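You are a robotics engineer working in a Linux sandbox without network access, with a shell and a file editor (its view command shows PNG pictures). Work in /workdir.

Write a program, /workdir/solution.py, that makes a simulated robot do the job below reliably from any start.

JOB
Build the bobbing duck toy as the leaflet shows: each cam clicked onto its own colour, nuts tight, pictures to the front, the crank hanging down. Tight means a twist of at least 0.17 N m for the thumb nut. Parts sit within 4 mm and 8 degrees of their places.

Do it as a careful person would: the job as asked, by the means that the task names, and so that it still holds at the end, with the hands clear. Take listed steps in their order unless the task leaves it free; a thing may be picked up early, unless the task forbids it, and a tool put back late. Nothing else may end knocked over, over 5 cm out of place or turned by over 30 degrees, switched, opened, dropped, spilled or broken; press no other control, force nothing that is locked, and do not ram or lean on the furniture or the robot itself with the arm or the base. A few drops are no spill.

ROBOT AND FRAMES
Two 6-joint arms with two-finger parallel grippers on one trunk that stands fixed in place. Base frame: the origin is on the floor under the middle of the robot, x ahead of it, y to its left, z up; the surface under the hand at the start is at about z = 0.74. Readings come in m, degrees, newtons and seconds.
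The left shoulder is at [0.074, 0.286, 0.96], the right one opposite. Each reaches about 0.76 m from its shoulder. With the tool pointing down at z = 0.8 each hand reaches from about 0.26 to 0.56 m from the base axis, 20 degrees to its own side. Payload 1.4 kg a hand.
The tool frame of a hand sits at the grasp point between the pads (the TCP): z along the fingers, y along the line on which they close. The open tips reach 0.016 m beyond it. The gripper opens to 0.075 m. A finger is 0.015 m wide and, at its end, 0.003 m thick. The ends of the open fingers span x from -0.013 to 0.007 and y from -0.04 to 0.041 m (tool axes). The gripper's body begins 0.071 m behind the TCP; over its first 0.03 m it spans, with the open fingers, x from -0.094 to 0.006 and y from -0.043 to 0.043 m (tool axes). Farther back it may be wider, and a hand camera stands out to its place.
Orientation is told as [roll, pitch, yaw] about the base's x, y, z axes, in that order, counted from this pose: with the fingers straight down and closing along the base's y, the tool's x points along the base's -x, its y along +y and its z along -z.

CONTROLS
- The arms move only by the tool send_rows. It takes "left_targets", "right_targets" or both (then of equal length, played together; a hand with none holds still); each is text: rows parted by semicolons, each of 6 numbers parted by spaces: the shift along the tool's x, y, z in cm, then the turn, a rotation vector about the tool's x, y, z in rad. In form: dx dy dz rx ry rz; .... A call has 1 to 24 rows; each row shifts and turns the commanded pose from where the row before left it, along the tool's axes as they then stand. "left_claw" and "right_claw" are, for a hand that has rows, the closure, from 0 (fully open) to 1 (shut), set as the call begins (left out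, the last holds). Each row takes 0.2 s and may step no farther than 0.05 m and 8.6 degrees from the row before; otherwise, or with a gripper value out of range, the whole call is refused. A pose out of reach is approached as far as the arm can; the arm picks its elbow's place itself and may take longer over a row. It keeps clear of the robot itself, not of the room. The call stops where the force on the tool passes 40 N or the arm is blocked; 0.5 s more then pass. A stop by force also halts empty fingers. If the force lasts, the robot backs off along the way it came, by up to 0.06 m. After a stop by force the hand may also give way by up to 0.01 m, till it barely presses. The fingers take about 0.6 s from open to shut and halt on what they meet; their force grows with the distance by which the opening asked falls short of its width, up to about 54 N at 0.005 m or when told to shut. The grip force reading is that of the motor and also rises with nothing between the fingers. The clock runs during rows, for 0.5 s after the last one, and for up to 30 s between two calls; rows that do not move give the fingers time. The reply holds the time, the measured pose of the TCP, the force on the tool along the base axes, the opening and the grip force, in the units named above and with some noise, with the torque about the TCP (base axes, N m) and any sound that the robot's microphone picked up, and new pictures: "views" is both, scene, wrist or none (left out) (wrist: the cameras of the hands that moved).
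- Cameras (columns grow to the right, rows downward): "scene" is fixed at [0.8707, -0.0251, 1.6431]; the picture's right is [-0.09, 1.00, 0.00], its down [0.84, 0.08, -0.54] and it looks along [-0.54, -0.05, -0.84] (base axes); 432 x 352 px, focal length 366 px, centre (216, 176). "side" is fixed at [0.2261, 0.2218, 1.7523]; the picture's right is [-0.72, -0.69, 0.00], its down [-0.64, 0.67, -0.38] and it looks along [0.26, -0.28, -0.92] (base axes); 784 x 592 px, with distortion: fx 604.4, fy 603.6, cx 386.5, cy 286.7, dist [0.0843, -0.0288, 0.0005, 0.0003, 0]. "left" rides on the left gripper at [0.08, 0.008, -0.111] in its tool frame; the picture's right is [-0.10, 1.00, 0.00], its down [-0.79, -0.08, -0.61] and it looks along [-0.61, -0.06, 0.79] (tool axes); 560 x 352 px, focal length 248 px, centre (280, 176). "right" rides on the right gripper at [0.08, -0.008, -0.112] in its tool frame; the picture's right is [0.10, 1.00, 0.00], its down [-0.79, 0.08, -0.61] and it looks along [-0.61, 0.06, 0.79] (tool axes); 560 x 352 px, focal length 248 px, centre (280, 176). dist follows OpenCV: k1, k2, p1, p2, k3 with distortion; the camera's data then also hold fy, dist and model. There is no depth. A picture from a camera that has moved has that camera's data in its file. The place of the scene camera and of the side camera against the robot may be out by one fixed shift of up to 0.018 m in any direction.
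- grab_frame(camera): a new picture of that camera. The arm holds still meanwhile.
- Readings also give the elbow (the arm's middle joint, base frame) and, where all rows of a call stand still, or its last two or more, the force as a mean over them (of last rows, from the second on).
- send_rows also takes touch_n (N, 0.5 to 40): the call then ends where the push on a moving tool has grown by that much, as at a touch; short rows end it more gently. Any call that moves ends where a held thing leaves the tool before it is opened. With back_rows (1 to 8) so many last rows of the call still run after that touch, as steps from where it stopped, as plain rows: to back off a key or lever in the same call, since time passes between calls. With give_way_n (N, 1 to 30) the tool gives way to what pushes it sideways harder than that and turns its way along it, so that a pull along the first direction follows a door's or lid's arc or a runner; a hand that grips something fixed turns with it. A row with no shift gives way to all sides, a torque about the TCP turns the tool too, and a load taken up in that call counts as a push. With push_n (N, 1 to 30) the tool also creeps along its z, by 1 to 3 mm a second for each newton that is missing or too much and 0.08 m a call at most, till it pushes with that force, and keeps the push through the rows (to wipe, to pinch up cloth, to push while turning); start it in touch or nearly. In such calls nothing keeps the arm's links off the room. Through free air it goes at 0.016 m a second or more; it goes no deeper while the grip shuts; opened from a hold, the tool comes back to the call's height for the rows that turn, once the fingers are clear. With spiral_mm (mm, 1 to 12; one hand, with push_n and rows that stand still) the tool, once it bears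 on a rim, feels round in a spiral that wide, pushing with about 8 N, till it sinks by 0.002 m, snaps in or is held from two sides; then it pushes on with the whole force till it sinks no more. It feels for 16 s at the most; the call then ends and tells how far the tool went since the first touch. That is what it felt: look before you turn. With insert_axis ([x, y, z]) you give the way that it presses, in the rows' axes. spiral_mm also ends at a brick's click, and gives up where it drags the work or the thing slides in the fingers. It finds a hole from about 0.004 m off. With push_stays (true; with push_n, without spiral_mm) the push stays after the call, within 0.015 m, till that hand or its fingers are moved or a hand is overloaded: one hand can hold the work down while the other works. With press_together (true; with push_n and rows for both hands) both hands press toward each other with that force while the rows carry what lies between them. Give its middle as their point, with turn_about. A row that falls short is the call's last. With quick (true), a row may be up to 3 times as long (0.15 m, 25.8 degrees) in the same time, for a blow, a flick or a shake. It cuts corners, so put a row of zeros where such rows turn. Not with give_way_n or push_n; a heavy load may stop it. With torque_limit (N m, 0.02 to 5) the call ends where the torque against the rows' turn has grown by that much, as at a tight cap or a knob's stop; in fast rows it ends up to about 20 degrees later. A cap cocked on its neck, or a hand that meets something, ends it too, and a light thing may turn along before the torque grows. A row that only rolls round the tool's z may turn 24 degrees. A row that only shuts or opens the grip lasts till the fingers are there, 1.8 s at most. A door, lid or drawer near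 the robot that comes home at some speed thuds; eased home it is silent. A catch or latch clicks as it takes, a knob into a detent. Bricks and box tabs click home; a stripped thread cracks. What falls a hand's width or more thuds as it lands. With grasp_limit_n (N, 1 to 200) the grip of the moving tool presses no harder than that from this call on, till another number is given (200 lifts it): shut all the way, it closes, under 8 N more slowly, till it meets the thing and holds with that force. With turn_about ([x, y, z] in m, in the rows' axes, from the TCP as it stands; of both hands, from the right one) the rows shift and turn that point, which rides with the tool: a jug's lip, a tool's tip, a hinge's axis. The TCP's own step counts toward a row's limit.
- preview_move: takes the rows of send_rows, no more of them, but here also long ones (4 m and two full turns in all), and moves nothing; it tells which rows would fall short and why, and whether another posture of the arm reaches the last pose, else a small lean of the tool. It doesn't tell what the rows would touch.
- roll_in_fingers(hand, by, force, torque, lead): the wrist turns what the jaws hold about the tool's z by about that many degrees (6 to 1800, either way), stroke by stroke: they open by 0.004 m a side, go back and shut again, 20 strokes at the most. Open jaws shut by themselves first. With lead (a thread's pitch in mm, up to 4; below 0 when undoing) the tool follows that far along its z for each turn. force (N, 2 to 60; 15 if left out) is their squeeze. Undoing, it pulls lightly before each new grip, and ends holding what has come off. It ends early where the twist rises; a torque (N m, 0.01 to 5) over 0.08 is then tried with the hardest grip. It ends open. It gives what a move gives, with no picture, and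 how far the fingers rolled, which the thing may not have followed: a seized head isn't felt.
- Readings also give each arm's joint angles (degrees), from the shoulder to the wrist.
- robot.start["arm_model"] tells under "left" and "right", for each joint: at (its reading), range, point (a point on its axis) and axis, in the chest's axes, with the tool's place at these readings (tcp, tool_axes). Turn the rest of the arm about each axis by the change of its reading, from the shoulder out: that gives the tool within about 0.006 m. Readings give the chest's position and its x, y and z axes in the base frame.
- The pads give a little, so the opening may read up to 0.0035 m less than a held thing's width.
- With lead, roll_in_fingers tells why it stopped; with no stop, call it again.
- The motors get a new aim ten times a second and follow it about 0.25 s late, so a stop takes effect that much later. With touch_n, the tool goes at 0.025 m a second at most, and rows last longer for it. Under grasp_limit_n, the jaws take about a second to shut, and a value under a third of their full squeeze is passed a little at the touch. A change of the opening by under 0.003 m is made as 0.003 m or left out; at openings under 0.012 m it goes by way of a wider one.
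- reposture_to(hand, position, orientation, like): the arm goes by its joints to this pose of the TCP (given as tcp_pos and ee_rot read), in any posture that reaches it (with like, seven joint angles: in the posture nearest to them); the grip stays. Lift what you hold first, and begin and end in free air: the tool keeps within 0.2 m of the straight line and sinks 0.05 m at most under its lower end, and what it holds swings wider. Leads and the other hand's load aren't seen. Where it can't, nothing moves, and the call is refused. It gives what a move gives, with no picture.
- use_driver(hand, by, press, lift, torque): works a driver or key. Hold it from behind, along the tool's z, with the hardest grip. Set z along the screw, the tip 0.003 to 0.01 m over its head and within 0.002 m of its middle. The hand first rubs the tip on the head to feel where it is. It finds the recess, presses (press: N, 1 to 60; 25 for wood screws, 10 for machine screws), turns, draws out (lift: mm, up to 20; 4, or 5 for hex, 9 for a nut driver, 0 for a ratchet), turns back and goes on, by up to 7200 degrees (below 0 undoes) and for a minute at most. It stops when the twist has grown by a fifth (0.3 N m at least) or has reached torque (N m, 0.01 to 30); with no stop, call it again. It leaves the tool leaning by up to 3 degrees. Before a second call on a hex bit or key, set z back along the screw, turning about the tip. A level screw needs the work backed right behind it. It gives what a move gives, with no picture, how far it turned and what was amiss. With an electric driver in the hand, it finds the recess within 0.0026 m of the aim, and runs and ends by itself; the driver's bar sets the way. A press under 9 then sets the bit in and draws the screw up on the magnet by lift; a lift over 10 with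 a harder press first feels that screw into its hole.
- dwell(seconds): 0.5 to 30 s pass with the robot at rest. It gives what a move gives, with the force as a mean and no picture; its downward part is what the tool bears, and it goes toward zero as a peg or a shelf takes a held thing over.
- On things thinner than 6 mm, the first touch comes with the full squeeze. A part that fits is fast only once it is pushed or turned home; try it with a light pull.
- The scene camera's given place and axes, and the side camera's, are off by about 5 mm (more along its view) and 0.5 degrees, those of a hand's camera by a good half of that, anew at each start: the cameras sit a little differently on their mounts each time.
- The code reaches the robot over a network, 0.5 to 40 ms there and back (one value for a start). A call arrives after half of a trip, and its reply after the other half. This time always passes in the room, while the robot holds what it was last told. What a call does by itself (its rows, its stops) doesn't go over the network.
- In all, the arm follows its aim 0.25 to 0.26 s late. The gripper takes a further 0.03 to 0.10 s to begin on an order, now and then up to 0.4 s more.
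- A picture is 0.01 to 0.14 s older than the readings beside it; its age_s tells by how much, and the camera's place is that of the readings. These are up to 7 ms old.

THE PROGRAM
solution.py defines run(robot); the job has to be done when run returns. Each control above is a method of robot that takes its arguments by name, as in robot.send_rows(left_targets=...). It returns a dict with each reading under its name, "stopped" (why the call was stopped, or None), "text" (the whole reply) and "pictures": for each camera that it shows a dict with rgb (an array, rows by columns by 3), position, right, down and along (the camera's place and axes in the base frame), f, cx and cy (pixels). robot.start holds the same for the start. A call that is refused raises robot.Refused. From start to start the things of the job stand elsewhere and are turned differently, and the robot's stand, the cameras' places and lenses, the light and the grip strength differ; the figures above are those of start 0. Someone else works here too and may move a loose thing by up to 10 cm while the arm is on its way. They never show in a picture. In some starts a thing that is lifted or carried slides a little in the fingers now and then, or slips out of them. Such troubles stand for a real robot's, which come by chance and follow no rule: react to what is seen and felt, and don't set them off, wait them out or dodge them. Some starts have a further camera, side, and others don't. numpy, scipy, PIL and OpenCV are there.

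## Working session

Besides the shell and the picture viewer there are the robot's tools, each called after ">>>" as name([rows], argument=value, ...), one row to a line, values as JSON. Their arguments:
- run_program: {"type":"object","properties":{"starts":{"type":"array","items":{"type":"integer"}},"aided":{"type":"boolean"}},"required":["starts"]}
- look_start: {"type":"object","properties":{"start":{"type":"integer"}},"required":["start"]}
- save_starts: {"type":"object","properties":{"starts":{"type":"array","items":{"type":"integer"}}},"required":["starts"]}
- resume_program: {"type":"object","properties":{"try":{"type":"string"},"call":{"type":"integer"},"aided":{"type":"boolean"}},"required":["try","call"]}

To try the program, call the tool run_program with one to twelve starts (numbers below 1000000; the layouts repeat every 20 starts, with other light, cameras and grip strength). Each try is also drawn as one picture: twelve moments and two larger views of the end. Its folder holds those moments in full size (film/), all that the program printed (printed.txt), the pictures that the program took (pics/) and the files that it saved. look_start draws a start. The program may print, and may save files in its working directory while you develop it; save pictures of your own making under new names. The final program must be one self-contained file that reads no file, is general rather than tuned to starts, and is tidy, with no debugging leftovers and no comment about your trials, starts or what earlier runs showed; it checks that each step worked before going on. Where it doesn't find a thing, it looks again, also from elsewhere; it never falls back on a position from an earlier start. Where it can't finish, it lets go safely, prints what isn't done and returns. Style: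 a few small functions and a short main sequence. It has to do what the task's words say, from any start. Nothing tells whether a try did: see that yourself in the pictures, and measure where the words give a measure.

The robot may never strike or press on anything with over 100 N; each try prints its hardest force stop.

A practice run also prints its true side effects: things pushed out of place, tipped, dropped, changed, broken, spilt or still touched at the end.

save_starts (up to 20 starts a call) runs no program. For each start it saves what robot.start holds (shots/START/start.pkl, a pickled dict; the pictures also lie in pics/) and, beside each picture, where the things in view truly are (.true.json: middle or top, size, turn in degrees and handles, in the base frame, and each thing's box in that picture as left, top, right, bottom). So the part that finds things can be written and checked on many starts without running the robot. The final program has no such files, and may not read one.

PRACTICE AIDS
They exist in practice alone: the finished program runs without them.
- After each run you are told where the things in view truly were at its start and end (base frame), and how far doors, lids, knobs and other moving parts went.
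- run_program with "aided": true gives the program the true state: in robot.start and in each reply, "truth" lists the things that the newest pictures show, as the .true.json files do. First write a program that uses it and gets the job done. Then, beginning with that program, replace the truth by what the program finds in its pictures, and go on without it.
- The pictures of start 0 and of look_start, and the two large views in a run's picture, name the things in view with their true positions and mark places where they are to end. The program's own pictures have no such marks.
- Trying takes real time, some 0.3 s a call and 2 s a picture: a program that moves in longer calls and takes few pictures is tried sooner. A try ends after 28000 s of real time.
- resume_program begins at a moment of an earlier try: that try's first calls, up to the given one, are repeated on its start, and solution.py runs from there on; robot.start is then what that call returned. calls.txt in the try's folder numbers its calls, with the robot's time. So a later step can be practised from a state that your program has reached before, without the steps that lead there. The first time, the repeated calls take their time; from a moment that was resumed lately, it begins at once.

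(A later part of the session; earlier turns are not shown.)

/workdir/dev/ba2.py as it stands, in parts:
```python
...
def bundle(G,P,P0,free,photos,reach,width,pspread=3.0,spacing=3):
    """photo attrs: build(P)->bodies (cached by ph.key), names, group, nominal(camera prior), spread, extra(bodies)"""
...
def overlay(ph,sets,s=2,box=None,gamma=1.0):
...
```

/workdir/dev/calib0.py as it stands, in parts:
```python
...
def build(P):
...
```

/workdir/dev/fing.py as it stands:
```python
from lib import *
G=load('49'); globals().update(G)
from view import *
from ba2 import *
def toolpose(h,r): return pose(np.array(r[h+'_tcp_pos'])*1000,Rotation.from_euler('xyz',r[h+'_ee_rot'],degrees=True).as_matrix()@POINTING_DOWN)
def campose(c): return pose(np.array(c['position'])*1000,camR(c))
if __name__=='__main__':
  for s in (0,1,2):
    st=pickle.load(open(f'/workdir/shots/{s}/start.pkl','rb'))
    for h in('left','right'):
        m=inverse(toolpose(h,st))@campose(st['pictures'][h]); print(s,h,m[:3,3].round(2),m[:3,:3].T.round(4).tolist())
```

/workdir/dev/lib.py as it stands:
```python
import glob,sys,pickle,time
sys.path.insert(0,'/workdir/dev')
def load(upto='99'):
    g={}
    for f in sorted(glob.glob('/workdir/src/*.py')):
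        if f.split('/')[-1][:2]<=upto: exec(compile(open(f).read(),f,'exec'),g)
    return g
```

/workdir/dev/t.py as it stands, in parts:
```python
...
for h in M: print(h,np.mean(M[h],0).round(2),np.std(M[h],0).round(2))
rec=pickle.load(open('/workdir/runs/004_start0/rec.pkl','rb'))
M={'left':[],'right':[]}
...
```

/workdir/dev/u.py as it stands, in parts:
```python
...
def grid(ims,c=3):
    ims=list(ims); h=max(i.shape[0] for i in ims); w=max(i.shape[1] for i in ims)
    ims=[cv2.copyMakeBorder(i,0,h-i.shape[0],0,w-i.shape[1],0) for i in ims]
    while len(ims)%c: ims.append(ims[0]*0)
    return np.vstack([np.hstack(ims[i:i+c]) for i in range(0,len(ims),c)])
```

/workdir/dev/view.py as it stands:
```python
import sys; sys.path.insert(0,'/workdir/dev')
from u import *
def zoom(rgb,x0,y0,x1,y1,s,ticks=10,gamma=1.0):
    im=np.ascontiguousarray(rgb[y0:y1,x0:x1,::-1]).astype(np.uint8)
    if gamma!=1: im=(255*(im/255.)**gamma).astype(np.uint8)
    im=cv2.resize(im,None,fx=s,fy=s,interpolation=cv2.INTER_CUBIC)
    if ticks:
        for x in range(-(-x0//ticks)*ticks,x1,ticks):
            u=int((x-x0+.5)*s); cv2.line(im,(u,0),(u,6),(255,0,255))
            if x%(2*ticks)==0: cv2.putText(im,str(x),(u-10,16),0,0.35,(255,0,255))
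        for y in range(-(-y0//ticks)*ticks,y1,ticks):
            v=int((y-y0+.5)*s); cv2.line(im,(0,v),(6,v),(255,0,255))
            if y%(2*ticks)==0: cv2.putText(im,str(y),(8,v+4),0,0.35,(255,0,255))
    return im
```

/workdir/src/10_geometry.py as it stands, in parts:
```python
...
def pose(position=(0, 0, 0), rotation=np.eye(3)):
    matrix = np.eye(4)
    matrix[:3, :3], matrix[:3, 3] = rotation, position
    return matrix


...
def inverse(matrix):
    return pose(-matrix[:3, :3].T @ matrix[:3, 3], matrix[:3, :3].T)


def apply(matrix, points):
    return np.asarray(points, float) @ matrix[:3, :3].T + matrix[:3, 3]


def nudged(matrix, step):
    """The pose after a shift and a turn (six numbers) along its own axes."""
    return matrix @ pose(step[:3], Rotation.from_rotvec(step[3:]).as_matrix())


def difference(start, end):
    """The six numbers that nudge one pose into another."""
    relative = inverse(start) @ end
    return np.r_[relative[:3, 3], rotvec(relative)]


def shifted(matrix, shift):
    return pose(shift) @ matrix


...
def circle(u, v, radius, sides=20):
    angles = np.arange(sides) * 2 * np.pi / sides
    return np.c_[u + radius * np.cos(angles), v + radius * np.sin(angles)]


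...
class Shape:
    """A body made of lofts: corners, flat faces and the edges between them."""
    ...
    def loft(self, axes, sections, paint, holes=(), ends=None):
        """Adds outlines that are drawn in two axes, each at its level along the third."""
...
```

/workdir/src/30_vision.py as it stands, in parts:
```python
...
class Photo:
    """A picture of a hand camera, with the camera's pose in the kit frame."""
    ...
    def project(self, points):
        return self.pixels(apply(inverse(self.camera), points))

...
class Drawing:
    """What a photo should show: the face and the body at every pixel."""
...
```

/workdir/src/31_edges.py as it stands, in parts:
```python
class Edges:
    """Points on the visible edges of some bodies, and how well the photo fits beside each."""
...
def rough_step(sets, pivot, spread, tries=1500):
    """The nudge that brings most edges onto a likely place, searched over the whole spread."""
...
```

```bash
cd /workdir/dev; cat > fing2.py <<'E'
from fing import *
ZS=[16,12,0,-12,-24,-36,-46,-57]
P={}
for i,(z,xl,yo,yi) in enumerate(zip(ZS,[-6,-9,-15,-24,-36,-52,-70,-88],[2,3,5,8,12,16.5,19,20],[0,0,.2,.8,1.4,2,2.5,3])):
    P.update({f'z{i}':z,f'xl{i}':xl,f'xh{i}':5.5,f'yo{i}':yo,f'yi{i}':yi})
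P['xh0']=3
P0=dict(P)
def finger(P,side):
    return Shape().loft('xyz',[(P[f'z{i}'],[(x,side*y) for x,y in((P[f'xl{i}'],P[f'yi{i}']),(P[f'xh{i}'],P[f'yi{i}']),(P[f'xh{i}'],P[f'yo{i}']),(P[f'xl{i}'],P[f'yo{i}']))]) for i in range(len(ZS))[::-1]],'finger')
def builder(w):
    return lambda P:{'finger+':(finger(P,1),pose((0,w/2,0))),'finger-':(finger(P,-1),pose((0,-w/2,0)))}
def mount(h): return pose((80,7.7*SIDE[h],-111.15-.45*SIDE[h]),Rotation.from_euler('xyz',[-37.76,0,90+5.6*SIDE[h]],degrees=True).as_matrix())
phs=[]
def add(c,cam,w,group,spread,own=True):
    ph=Photo(c,cam); ph.build=builder(w); ph.key=w; ph.names=['finger+','finger-']; ph.group=group; ph.nominal=cam.copy(); ph.spread=np.r_[[spread[0]]*3,[np.radians(spread[1])]*3]
    ph.extra={'rail':(Shape().box(-44,0,100,w+50,-85,-55.5 if own else -57,'steel'),pose())}; ph.own=own
    phs.append(ph); return ph
rec,steps=pickle.load(open('/workdir/runs/005_start0/rec.pkl','rb'))
for t,h,l,c in rec[:12]: add(c,mount(h),l[h+'_gripper_width']*1000,('s0',h),(2,.3))
for s in range(1,20):
    st=pickle.load(open(f'/workdir/shots/{s}/start.pkl','rb'))
    for h in('left','right'): add(st['pictures'][h],mount(h),75.1,(s,h),(2,.3))
def rough(group):
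    mem=[p for p in phs if p.group==group]
    for reach in(20,8):
        es=[Edges(Drawing(p,dict(p.build(P),**p.extra)),p.names,reach) for p in mem]
        st=rough_step(es,mem[0].camera,mem[0].spread*reach/20)
        for p in mem: p.camera=p.camera@inverse(nudged(np.eye(4),st))
if __name__=='__main__':
    rec=pickle.load(open('/workdir/runs/008_start1/rec.pkl','rb'))
    for i,(t,cam,l,c) in enumerate(rec):
        if cam=='left':
            ph=add(c,inverse(toolpose('right',l))@campose(c),round(l['right_gripper_width']*1000,1),('o',i),(15,2),False)
    for g in dict.fromkeys(p.group for p in phs): rough(g)
    ims=[]
    for ph in phs:
        if ph.group[0] in('o',) or ph in (phs[0],phs[3],phs[5],phs[6]):
            ph.e=Edges(Drawing(ph,dict(ph.build(P),**ph.extra)),ph.names,3)
            ims.append(overlay(ph,[ph.e],2.0,(80,120,500,300),.6) if ph.own else overlay(ph,[ph.e],4,(180,0,390,100),.6))
    cv2.imwrite('/workdir/tmp/m.png',grid(ims,2))
    pickle.dump([p.camera for p in phs],open('fing2.pkl','wb'))
E
python3 fing2.py
```

```text
(no output)
```

View /workdir/tmp/m.png

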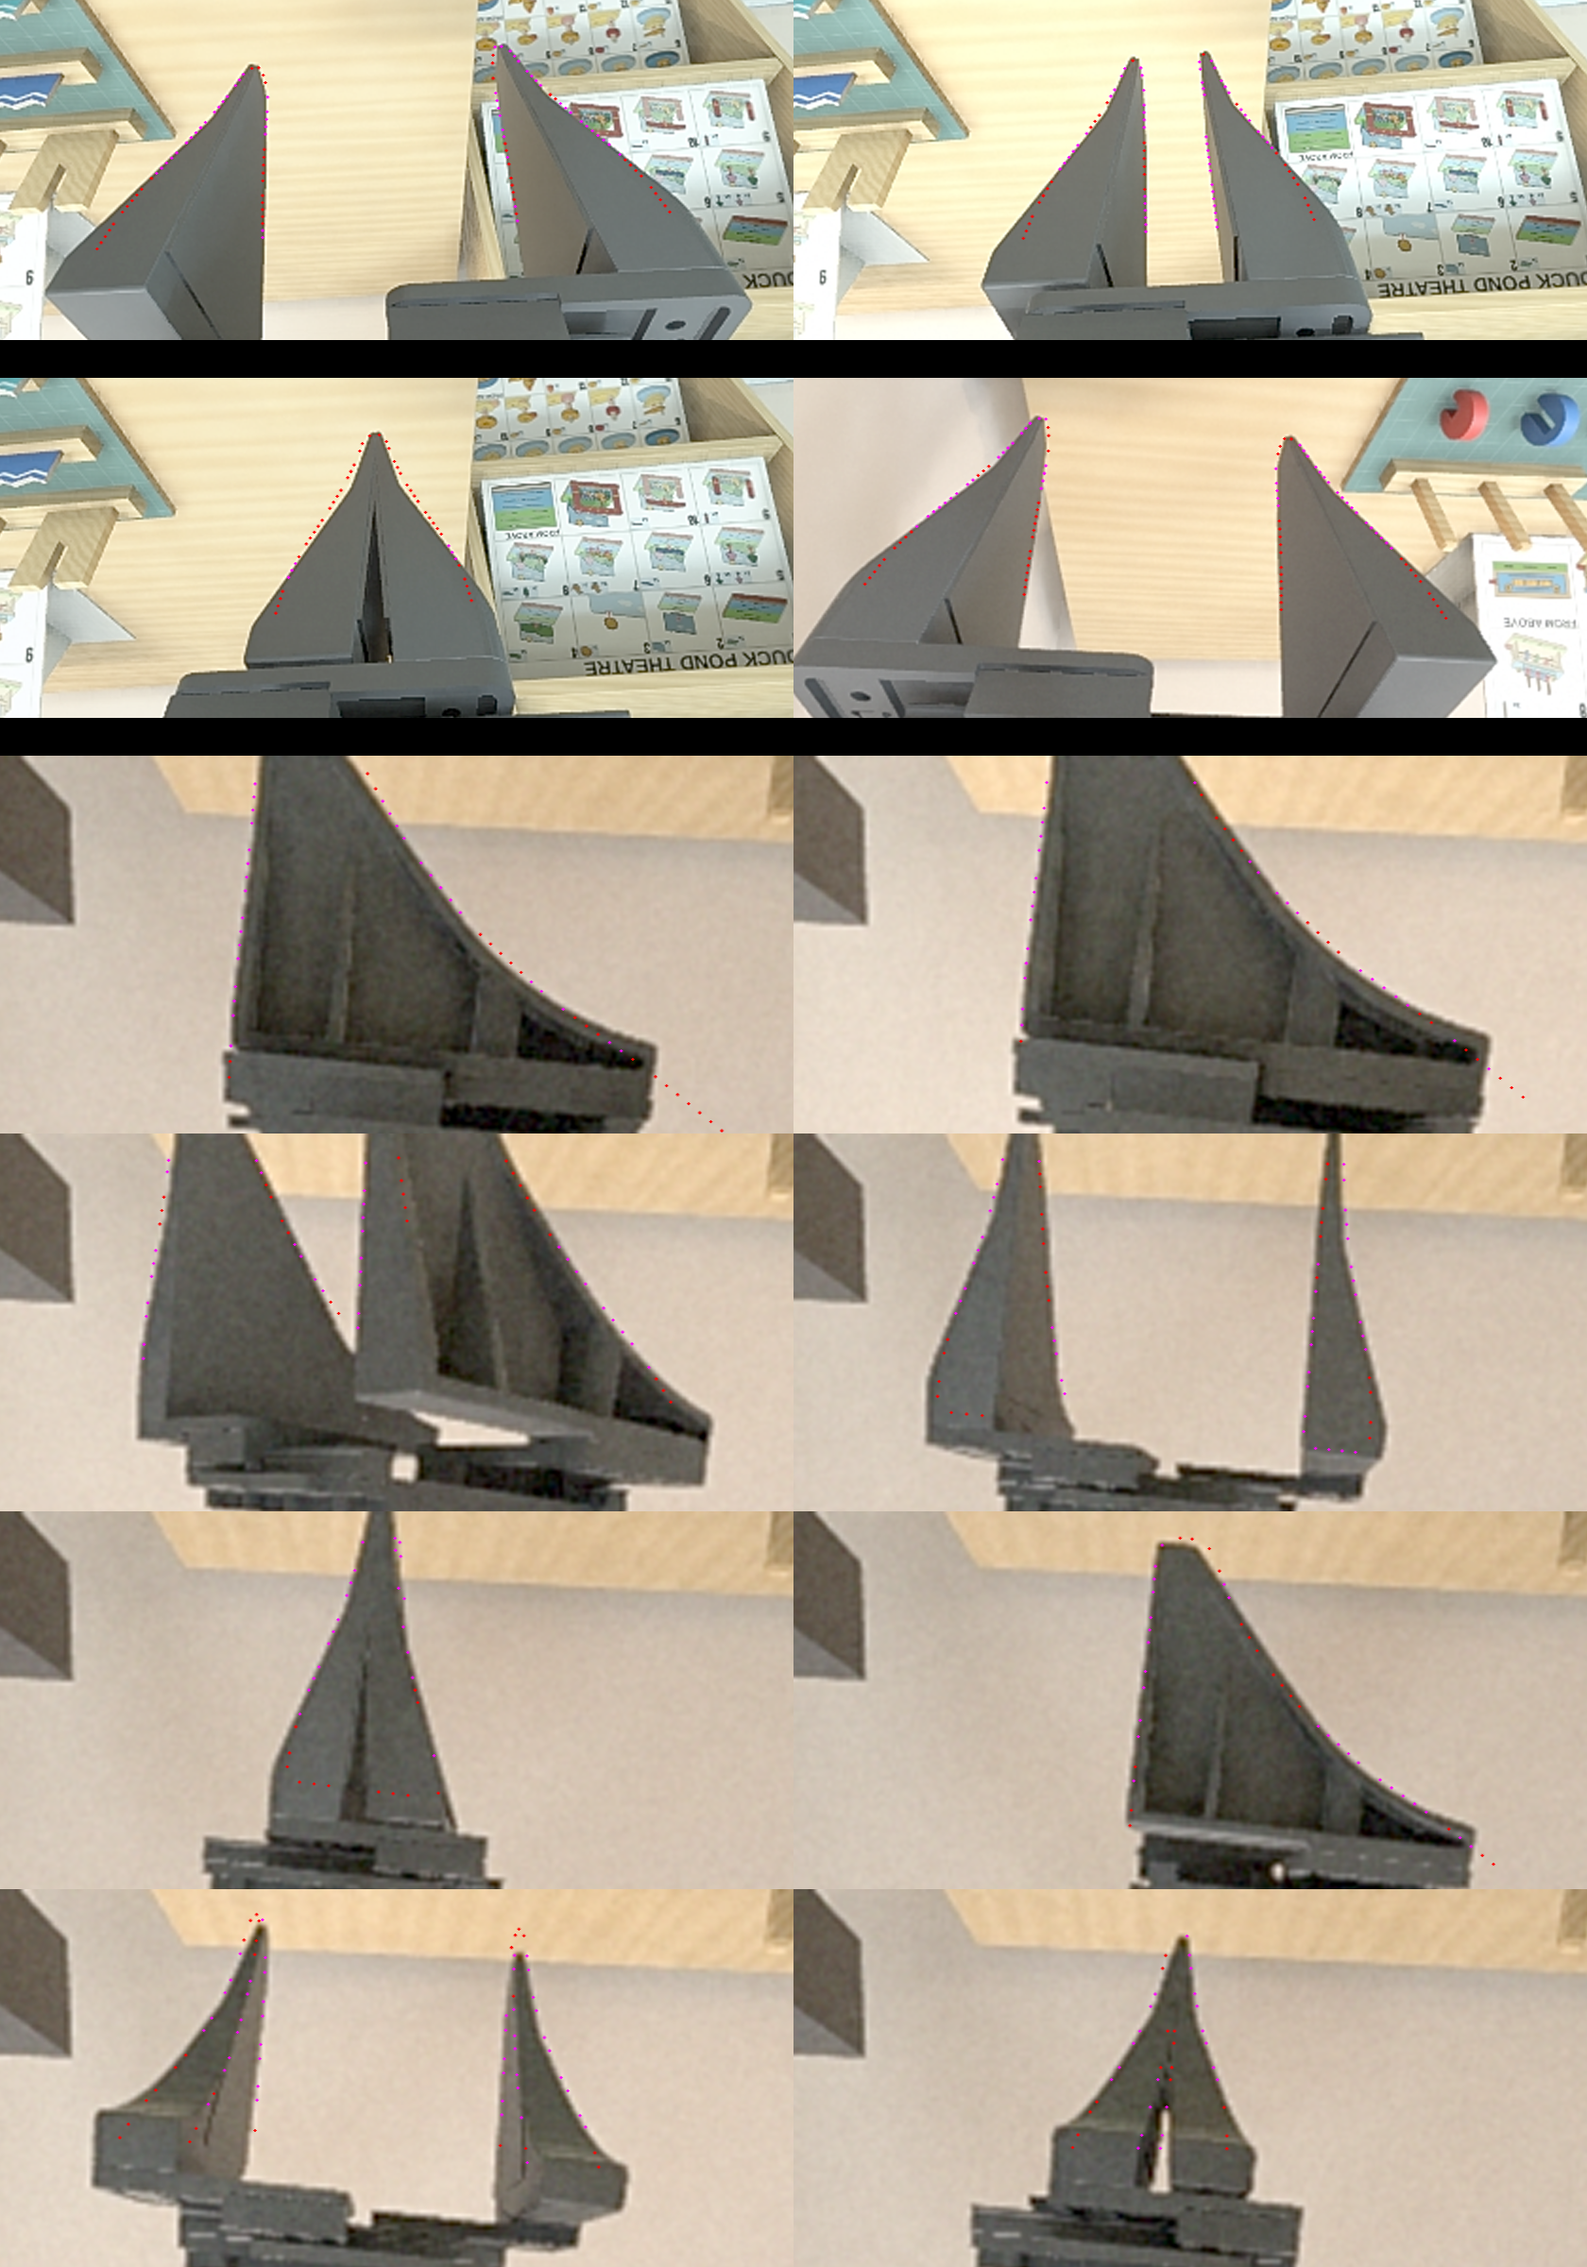

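```bash
cd /workdir/dev; sed -i 's/^ZS=.*/ZS=[16,3,-12,-26,-40,-52,-60,-68]/; s/\[-6,-9,-15,-24,-36,-52,-70,-88\],\[2,3,5,8,12,16.5,19,20\],\[0,0,.2,.8,1.4,2,2.5,3\]/[-5,-13,-23,-34,-49,-68,-88,-90],[2,4,7,12.5,18,23,25,25],[0,0,.6,1.4,2,2.6,3,3]/; s/-55.5 if own else -57/-62 if own else -66/; s/^P\[.xh0.\]=3/P["xh0"]=5/' fing2.py; cat > fing3.py <<'E'
from fing2 import *
rec=pickle.load(open('/workdir/runs/008_start1/rec.pkl','rb'))
for i,(t,cam,l,c) in enumerate(rec):
    if cam=='left': add(c,inverse(toolpose('right',l))@campose(c),round(l['right_gripper_width']*1000,1),('o',i),(15,2),False)
for g in dict.fromkeys(p.group for p in phs): rough(g)
free=[k for k in P if k[0]!='z' and k not in('yi0',)]+['z2','z5']
for reach,w in [(8,(3,2)),(6,(2,1.2)),(4,(1.5,1)),(3,(1,.6)),(3,(1,.6))]:
    st,sd=bundle(G,P,P0,free,phs,reach,w,2.0); print(st[:12].mean(0),st[12:50].mean(0),st[50:].mean(0))
for i in range(8): print([round(P[k+str(i)],2) for k in('z','xl','xh','yi','yo')])
d=np.array([np.r_[p.camera[:3,3]-p.nominal[:3,3],np.degrees(difference(p.nominal,p.camera)[3:])] for p in phs[12:50]]); print(d.mean(0),d.std(0))
ims=[]
for ph in [phs[i] for i in(0,5,6,9,50,53,55,56)]:
    ph.e=Edges(Drawing(ph,dict(ph.build(P),**ph.extra)),ph.names,3)
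    ims.append(overlay(ph,[ph.e],1.5,(80,120,500,300),.6) if ph.own else overlay(ph,[ph.e],3,(180,0,390,90),.6))
cv2.imwrite('/workdir/tmp/m.png',grid(ims,2))
E
python3 fing3.py
```

```text
[0.7885 0.8029] [0.9417 0.5753] [0.4464 1.505 ]
[0.717  0.7512] [0.8969 0.4347] [0.604  0.9698]
[0.5815 0.6592] [0.7663 0.3655] [0.6664 0.7795]
[0.5765 0.4171] [0.7467 0.2559] [0.6211 0.5414]
[0.5668 0.4092] [0.7441 0.2354] [0.6283 0.5583]
[16, np.float64(-4.68), np.float64(6.05), 0, np.float64(2.78)]
[3, np.float64(-16.83), np.float64(5.66), np.float64(0.08), np.float64(5.42)]
[np.float64(-9.97), np.float64(-28.09), np.float64(5.74), np.float64(0.77), np.float64(7.67)]
[-26, np.float64(-40.63), np.float64(6.28), np.float64(1.37), np.float64(13.73)]
[-40, np.float64(-51.3), np.float64(6.07), np.float64(1.73), np.float64(19.92)]
[np.float64(-50.19), np.float64(-66.43), np.float64(6.78), np.float64(1.83), np.float64(23.18)]
[-60, np.float64(-90.47), np.float64(13.04), np.float64(3.06), np.float64(18.8)]
[-68, np.float64(-88.3), np.float64(5.37), np.float64(1.15), np.float64(24.36)]
[ 0.0943 -0.0929  0.0451 -0.0426  0.0112  0.0228] [2.1341 1.5076 2.3074 0.1333 0.2942 0.1279]
```

View /workdir/tmp/m.png

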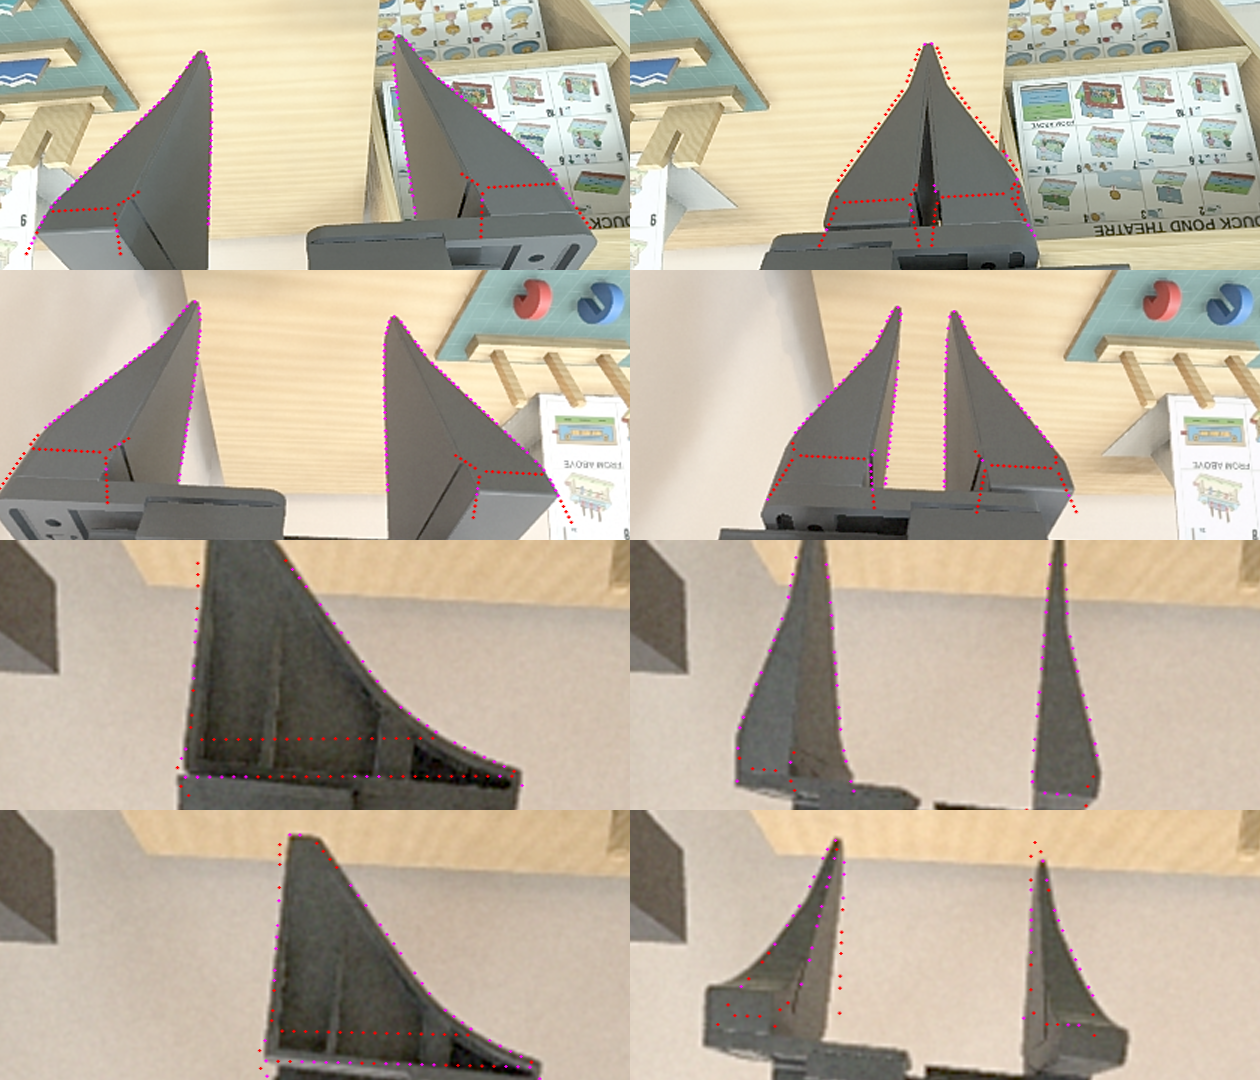

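```bash
cd /workdir/dev; python3 - <<'E'
s=open('fing2.py').read()
s=s.replace("P[f'xh{i}']","P['xh0']").replace("for t,h,l,c in rec[:12]: add(c,mount(h),l[h+'_gripper_width']*1000,","for t,h,l,c in rec[:12]: add(c,mount(h),l[h+'_gripper_width']*1000 or -2.6,")
open('fing2.py','w').write(s)
s=open('fing3.py').read()
s=s.replace("round(l['right_gripper_width']*1000,1)","round(l['right_gripper_width']*1000,1) or -2.6").replace("k not in('yi0',)]","k not in('yi0','xl7','yo7','yi7','yi6') and (k[:2]!='xh' or k=='xh0')]").replace("round(P[k+str(i)],2)","float(round(P[k+str(i)],2))")
open('fing3.py','w').write(s)
E
python3 fing3.py
```

```text
[0.9391 0.5661] [0.9309 0.5885] [0.4452 1.5685]
[0.7391 0.591 ] [0.7732 0.5584] [0.5491 1.0569]
[0.9191 0.4496] [0.9119 0.4665] [0.6956 0.7955]
[0.6917 0.3439] [0.7805 0.2713] [0.74   0.4726]
[0.9068 0.2366] [0.9419 0.1833] [0.8165 0.4623]
[16.0, -4.32, 6.13, 0.0, 2.83]
[3.0, -16.32, 5.5, 0.02, 5.17]
[-10.35, -28.12, 5.5, 0.77, 7.55]
[-26.0, -40.42, 5.5, 1.38, 14.05]
[-40.0, -51.24, 5.5, 1.71, 20.01]
[-49.81, -65.22, 5.5, 2.02, 23.84]
[-60.0, -89.22, 5.5, 3.0, 23.73]
[-68.0, -90.0, 5.5, 3.0, 25.0]
[ 0.2663 -0.069  -0.0668 -0.0238  0.0034  0.0275] [2.2425 1.6328 2.2942 0.0938 0.1535 0.1267]
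```

View /workdir/tmp/m.png

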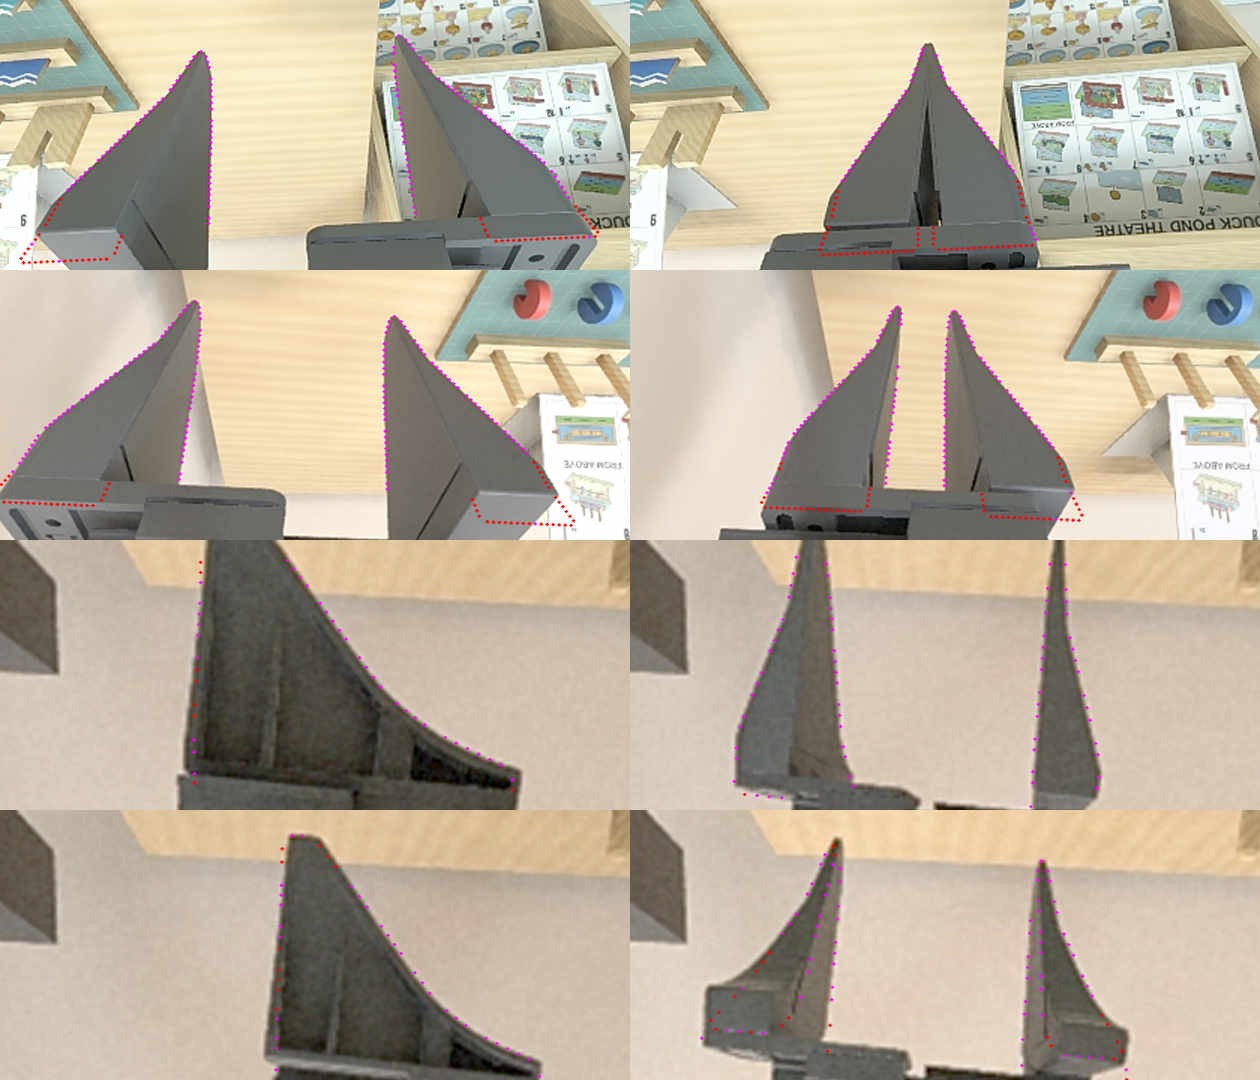

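```bash
cd /workdir/dev
cat > face.py <<'E'
from fing import *
def face(ph,place,u0,u1,v0,v1,s=8,tick=5,gamma=1):
    """rectify the plane spanned by place's x (u) and y (v)"""
    us=np.arange(u0,u1,1/s)+.5/s; vs=np.arange(v1,v0,-1/s)-.5/s
    U,V=np.meshgrid(us,vs); px=ph.project(apply(place,np.stack([U,V,U*0],-1)))
    im=cv2.remap(ph.rgb[...,::-1].copy(),px.astype('f4'),None,cv2.INTER_CUBIC).clip(0,255); im=(255*(im/255)**gamma).astype('u1')
    for u in range(-(-u0//tick)*tick,u1,tick):
        for v in range(-(-v0//tick)*tick,v1,tick): cv2.circle(im,(int((u-u0)*s),int((v1-v)*s)),1,(255,0,255),-1)
        if u%(2*tick)==0: cv2.putText(im,str(u),(int((u-u0)*s)-8,10),0,.35,(0,0,255))
    for v in range(-(-v0//tick)*tick,v1,tick):
        if v%(2*tick)==0: cv2.putText(im,str(v),(0,int((v1-v)*s)+4),0,.35,(0,0,255))
    return im
def survey():
    rec=pickle.load(open('/workdir/runs/004_start0/rec.pkl','rb')); P,cams=pickle.load(open('/workdir/dev/cal1.pkl','rb'))
    return {i:Photo(rec[i][2],shifted(c,(0,20,0))) for i,c in cams.items()}
YZ=np.array([[0,0,1],[1,0,0],[0,1,0.]])
if __name__=='__main__':
    S=survey()
    for i in (24,25,26,27,37,38,39,40): print(i,S[i].camera[:3,3].round())
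    ims=[face(S[25],pose((-12,290,0),YZ),-85,85,5,45,7),face(S[25],pose((53,290,0),YZ),-85,85,5,50,7),face(S[27],pose((53,290,0),YZ),-85,85,5,50,7),face(S[26],pose((-82,270,0),YZ),-85,85,5,95,7)]
    cv2.imwrite('/workdir/tmp/m.png',grid(ims,1))
E
python3 face.py
```

```text
24 [-167.  290.  259.]
25 [-187.  288.  141.]
26 [-118.  288.  230.]
27 [-92. 289. 143.]
37 [-161.   87.  244.]
38 [-162.   87.  162.]
39 [-164.   88.  240.]
40 [-197.  419.  305.]
```

View /workdir/tmp/m.png

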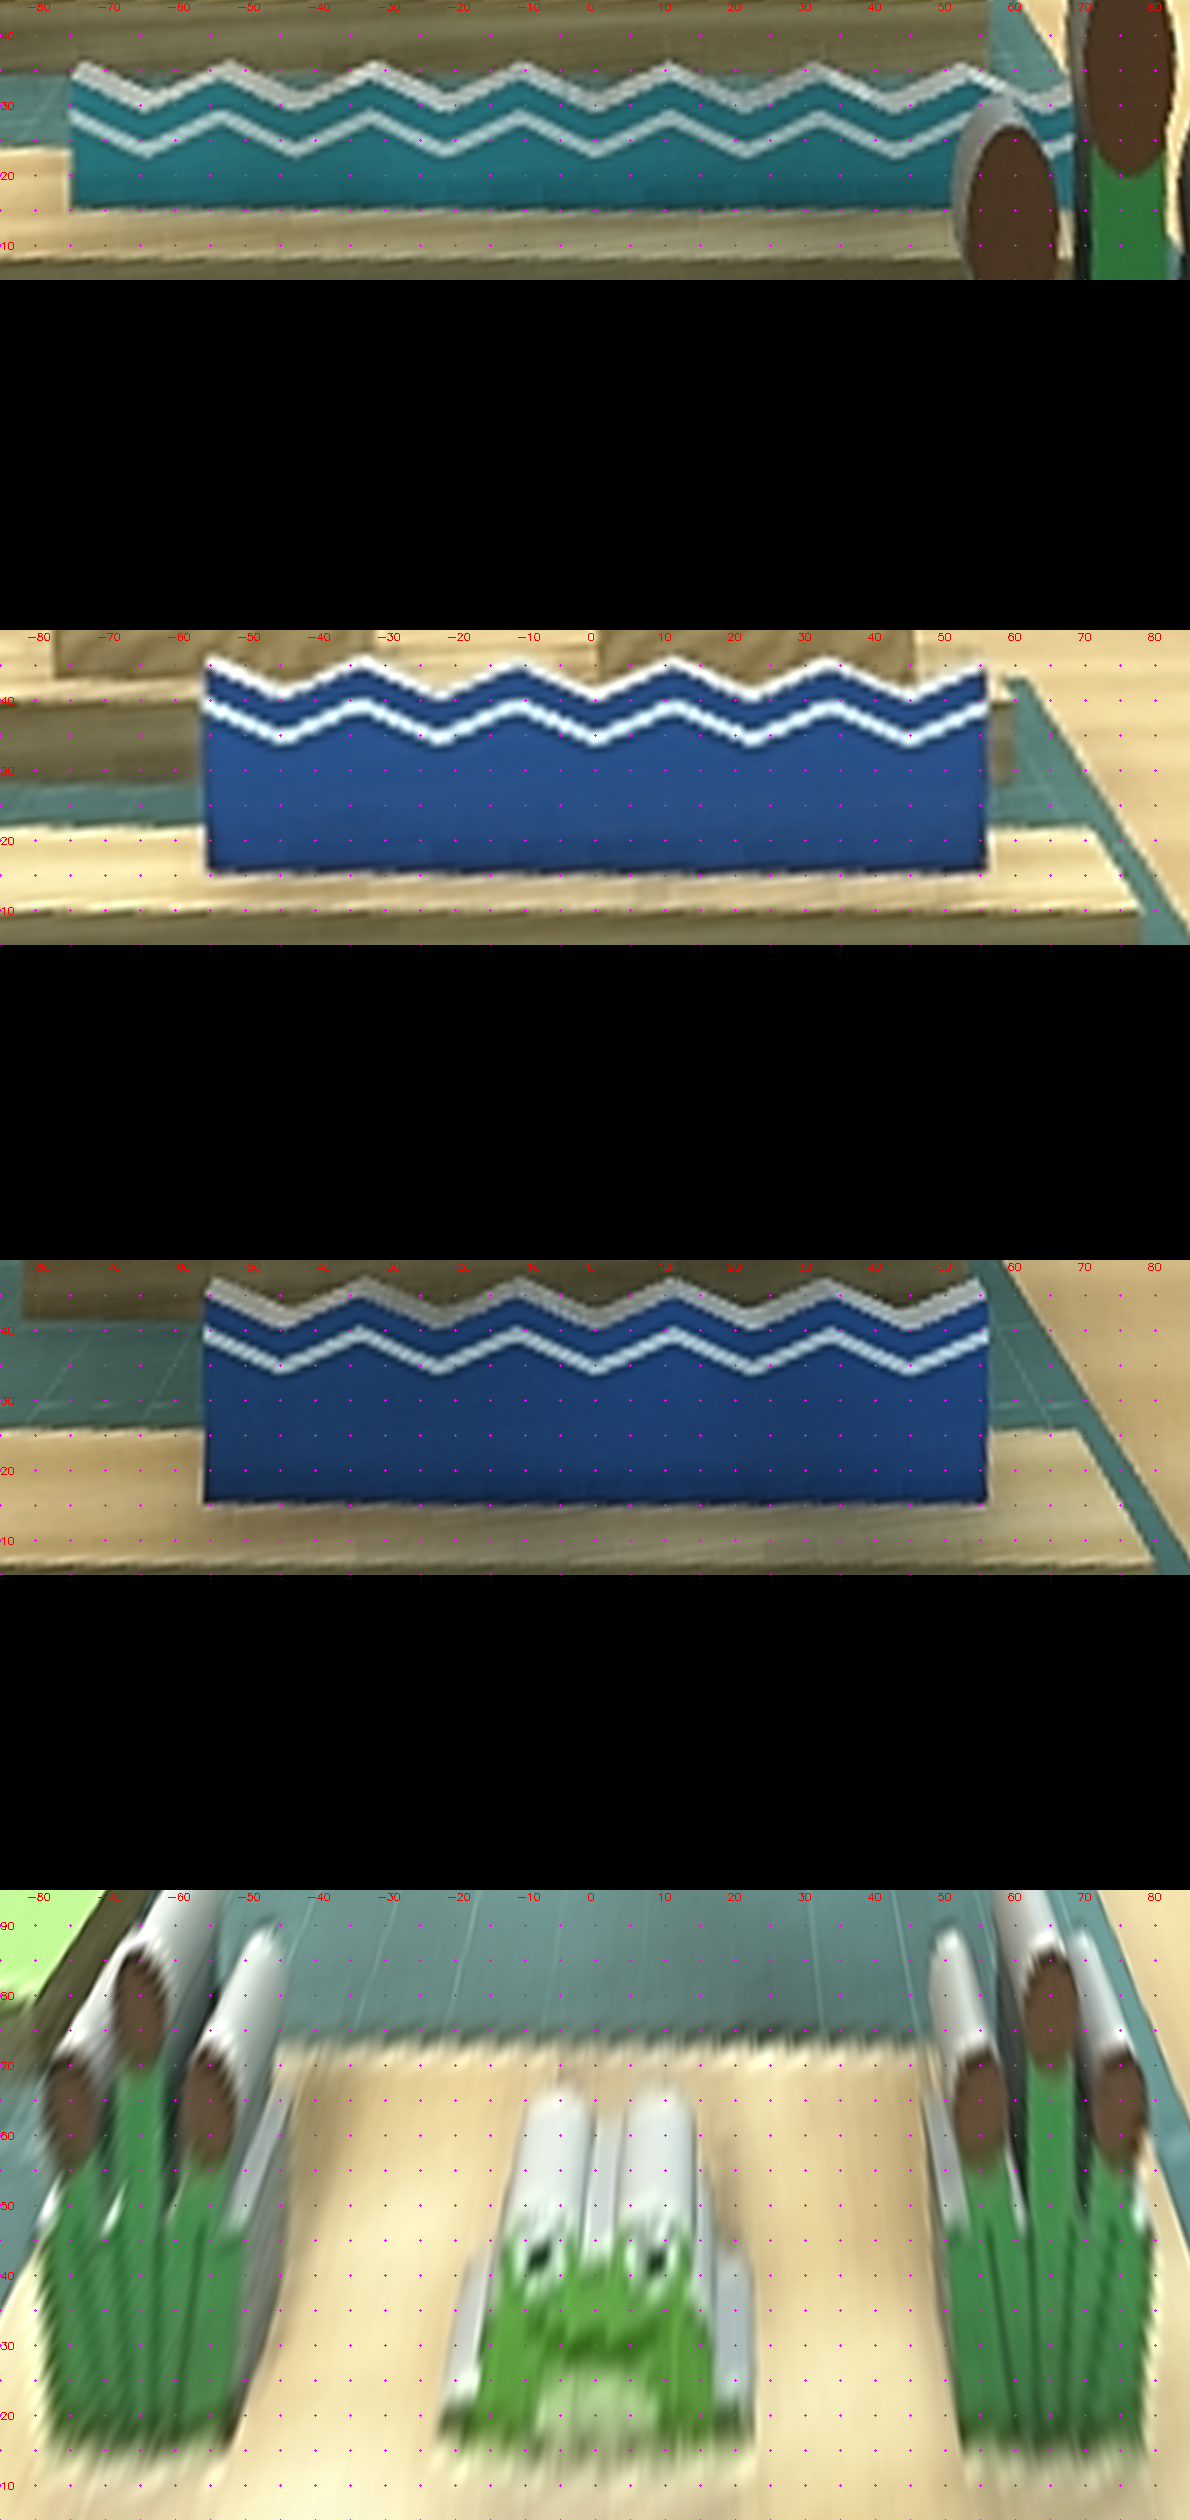

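```bash
cd /workdir/dev; cat > t.py <<'E'
import json,glob
seen={}
for s in (0,3):
  for f in glob.glob(f'/workdir/shots/{s}/pics/*.true.json'):
    d=json.load(open(f))
    for t in (d if isinstance(d,list) else d.get('things',d)):
        t=dict(t); t.pop('box',None); k=json.dumps(t)
        if any(w in k for w in('duck','cam','frog')) and k not in seen: seen[k]=1; print(s,k)
E
python3 t.py
```

```text
0 {"name": "rod duck", "centre": [0.374, -0.259, 0.765], "size": [0.042, 0.017, 0.033], "yaw": -90.0, "tilt": 0, "foot_top_z": [0.749, 0.782]}
0 {"name": "rod duck", "centre": [0.368, -0.314, 0.765], "size": [0.042, 0.017, 0.033], "yaw": 160.0, "tilt": 0, "foot_top_z": [0.749, 0.782]}
0 {"name": "rod duck", "centre": [0.374, -0.403, 0.765], "size": [0.042, 0.017, 0.033], "yaw": -90.0, "tilt": 0, "foot_top_z": [0.749, 0.782]}
0 {"name": "card frog", "centre": [0.329, 0.21, 0.774], "size": [0.046, 0.004, 0.046], "yaw": -90.0, "tilt": 0, "foot_top_z": [0.751, 0.797]}
0 {"name": "red cam", "centre": [0.459, -0.395, 0.765], "size": [0.01, 0.036, 0.032], "yaw": -90.0, "tilt": 0, "foot_top_z": [0.749, 0.781]}
3 {"name": "rod duck", "centre": [0.324, -0.109, 0.765], "size": [0.042, 0.017, 0.033], "yaw": -90.0, "tilt": 0, "foot_top_z": [0.749, 0.782]}
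3 {"name": "rod duck", "centre": [0.341, -0.182, 0.765], "size": [0.042, 0.017, 0.033], "yaw": -36.0, "tilt": 0, "foot_top_z": [0.749, 0.782]}
3 {"name": "rod duck", "centre": [0.314, -0.243, 0.765], "size": [0.042, 0.017, 0.033], "yaw": 145.0, "tilt": 0, "foot_top_z": [0.749, 0.782]}
3 {"name": "card frog", "centre": [0.279, 0.36, 0.774], "size": [0.046, 0.004, 0.046], "yaw": -90.0, "tilt": 0, "foot_top_z": [0.751, 0.797]}
3 {"name": "red cam", "centre": [0.409, -0.245, 0.765], "size": [0.01, 0.036, 0.032], "yaw": -90.0, "tilt": 0, "foot_top_z": [0.749, 0.781]}
```

```bash
cd /workdir/dev; cat > t.py <<'E'
from face import *
S=survey()
for i in (0,1,2,3,4,5,6,7,17,19,21): print(i,S[i].camera[:3,3].round(),end=' ')
XZ=np.array([[1,0,0],[0,0,-1],[0,1,0.]])
ims=[face(S[3],pose((-35-8.5,-199,0),YZ),-28,28,-4,38,10,gamma=.7),face(S[21],pose((-35-8.5,-199,0),YZ),-28,28,-4,38,10,gamma=.7),face(S[3],pose((-35-8.5,-343,0),YZ),-28,28,-4,38,10,gamma=.7),
 face(S[5],pose((50,-215-5,0),XZ),-28,28,-4,38,10,gamma=.6),face(S[6],pose((50,-275-5,0),XZ),-28,28,-4,38,10,gamma=.6),face(S[17],pose((50,-335+5,0),XZ),-28,28,-4,38,10,gamma=.6),
 face(S[19],pose((50,-275+5,0),XZ),-28,28,-4,38,10,gamma=.6),face(S[20],pose((50,-215+5,0),XZ),-28,28,-4,38,10,gamma=.6),face(S[7],pose((50,-335+5,0),XZ),-28,28,-4,38,10,gamma=.6)]
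cv2.imwrite('/workdir/tmp/m.png',grid(ims,3))
E
python3 t.py
```

```text
0 [-161. -278.  260.] 1 [-178. -278.  161.] 2 [ -92. -283.  170.] 3 [-120. -278.   93.] 4 [ -12. -297.  172.] 5 [ -54. -298.   82.] 6 [  33. -327.  178.] 7 [  -3. -201.  184.] 17 [-90. -88. 249.] 19 [-158.  -92.  166.] 21 [-218.  -13.   94.] 
```

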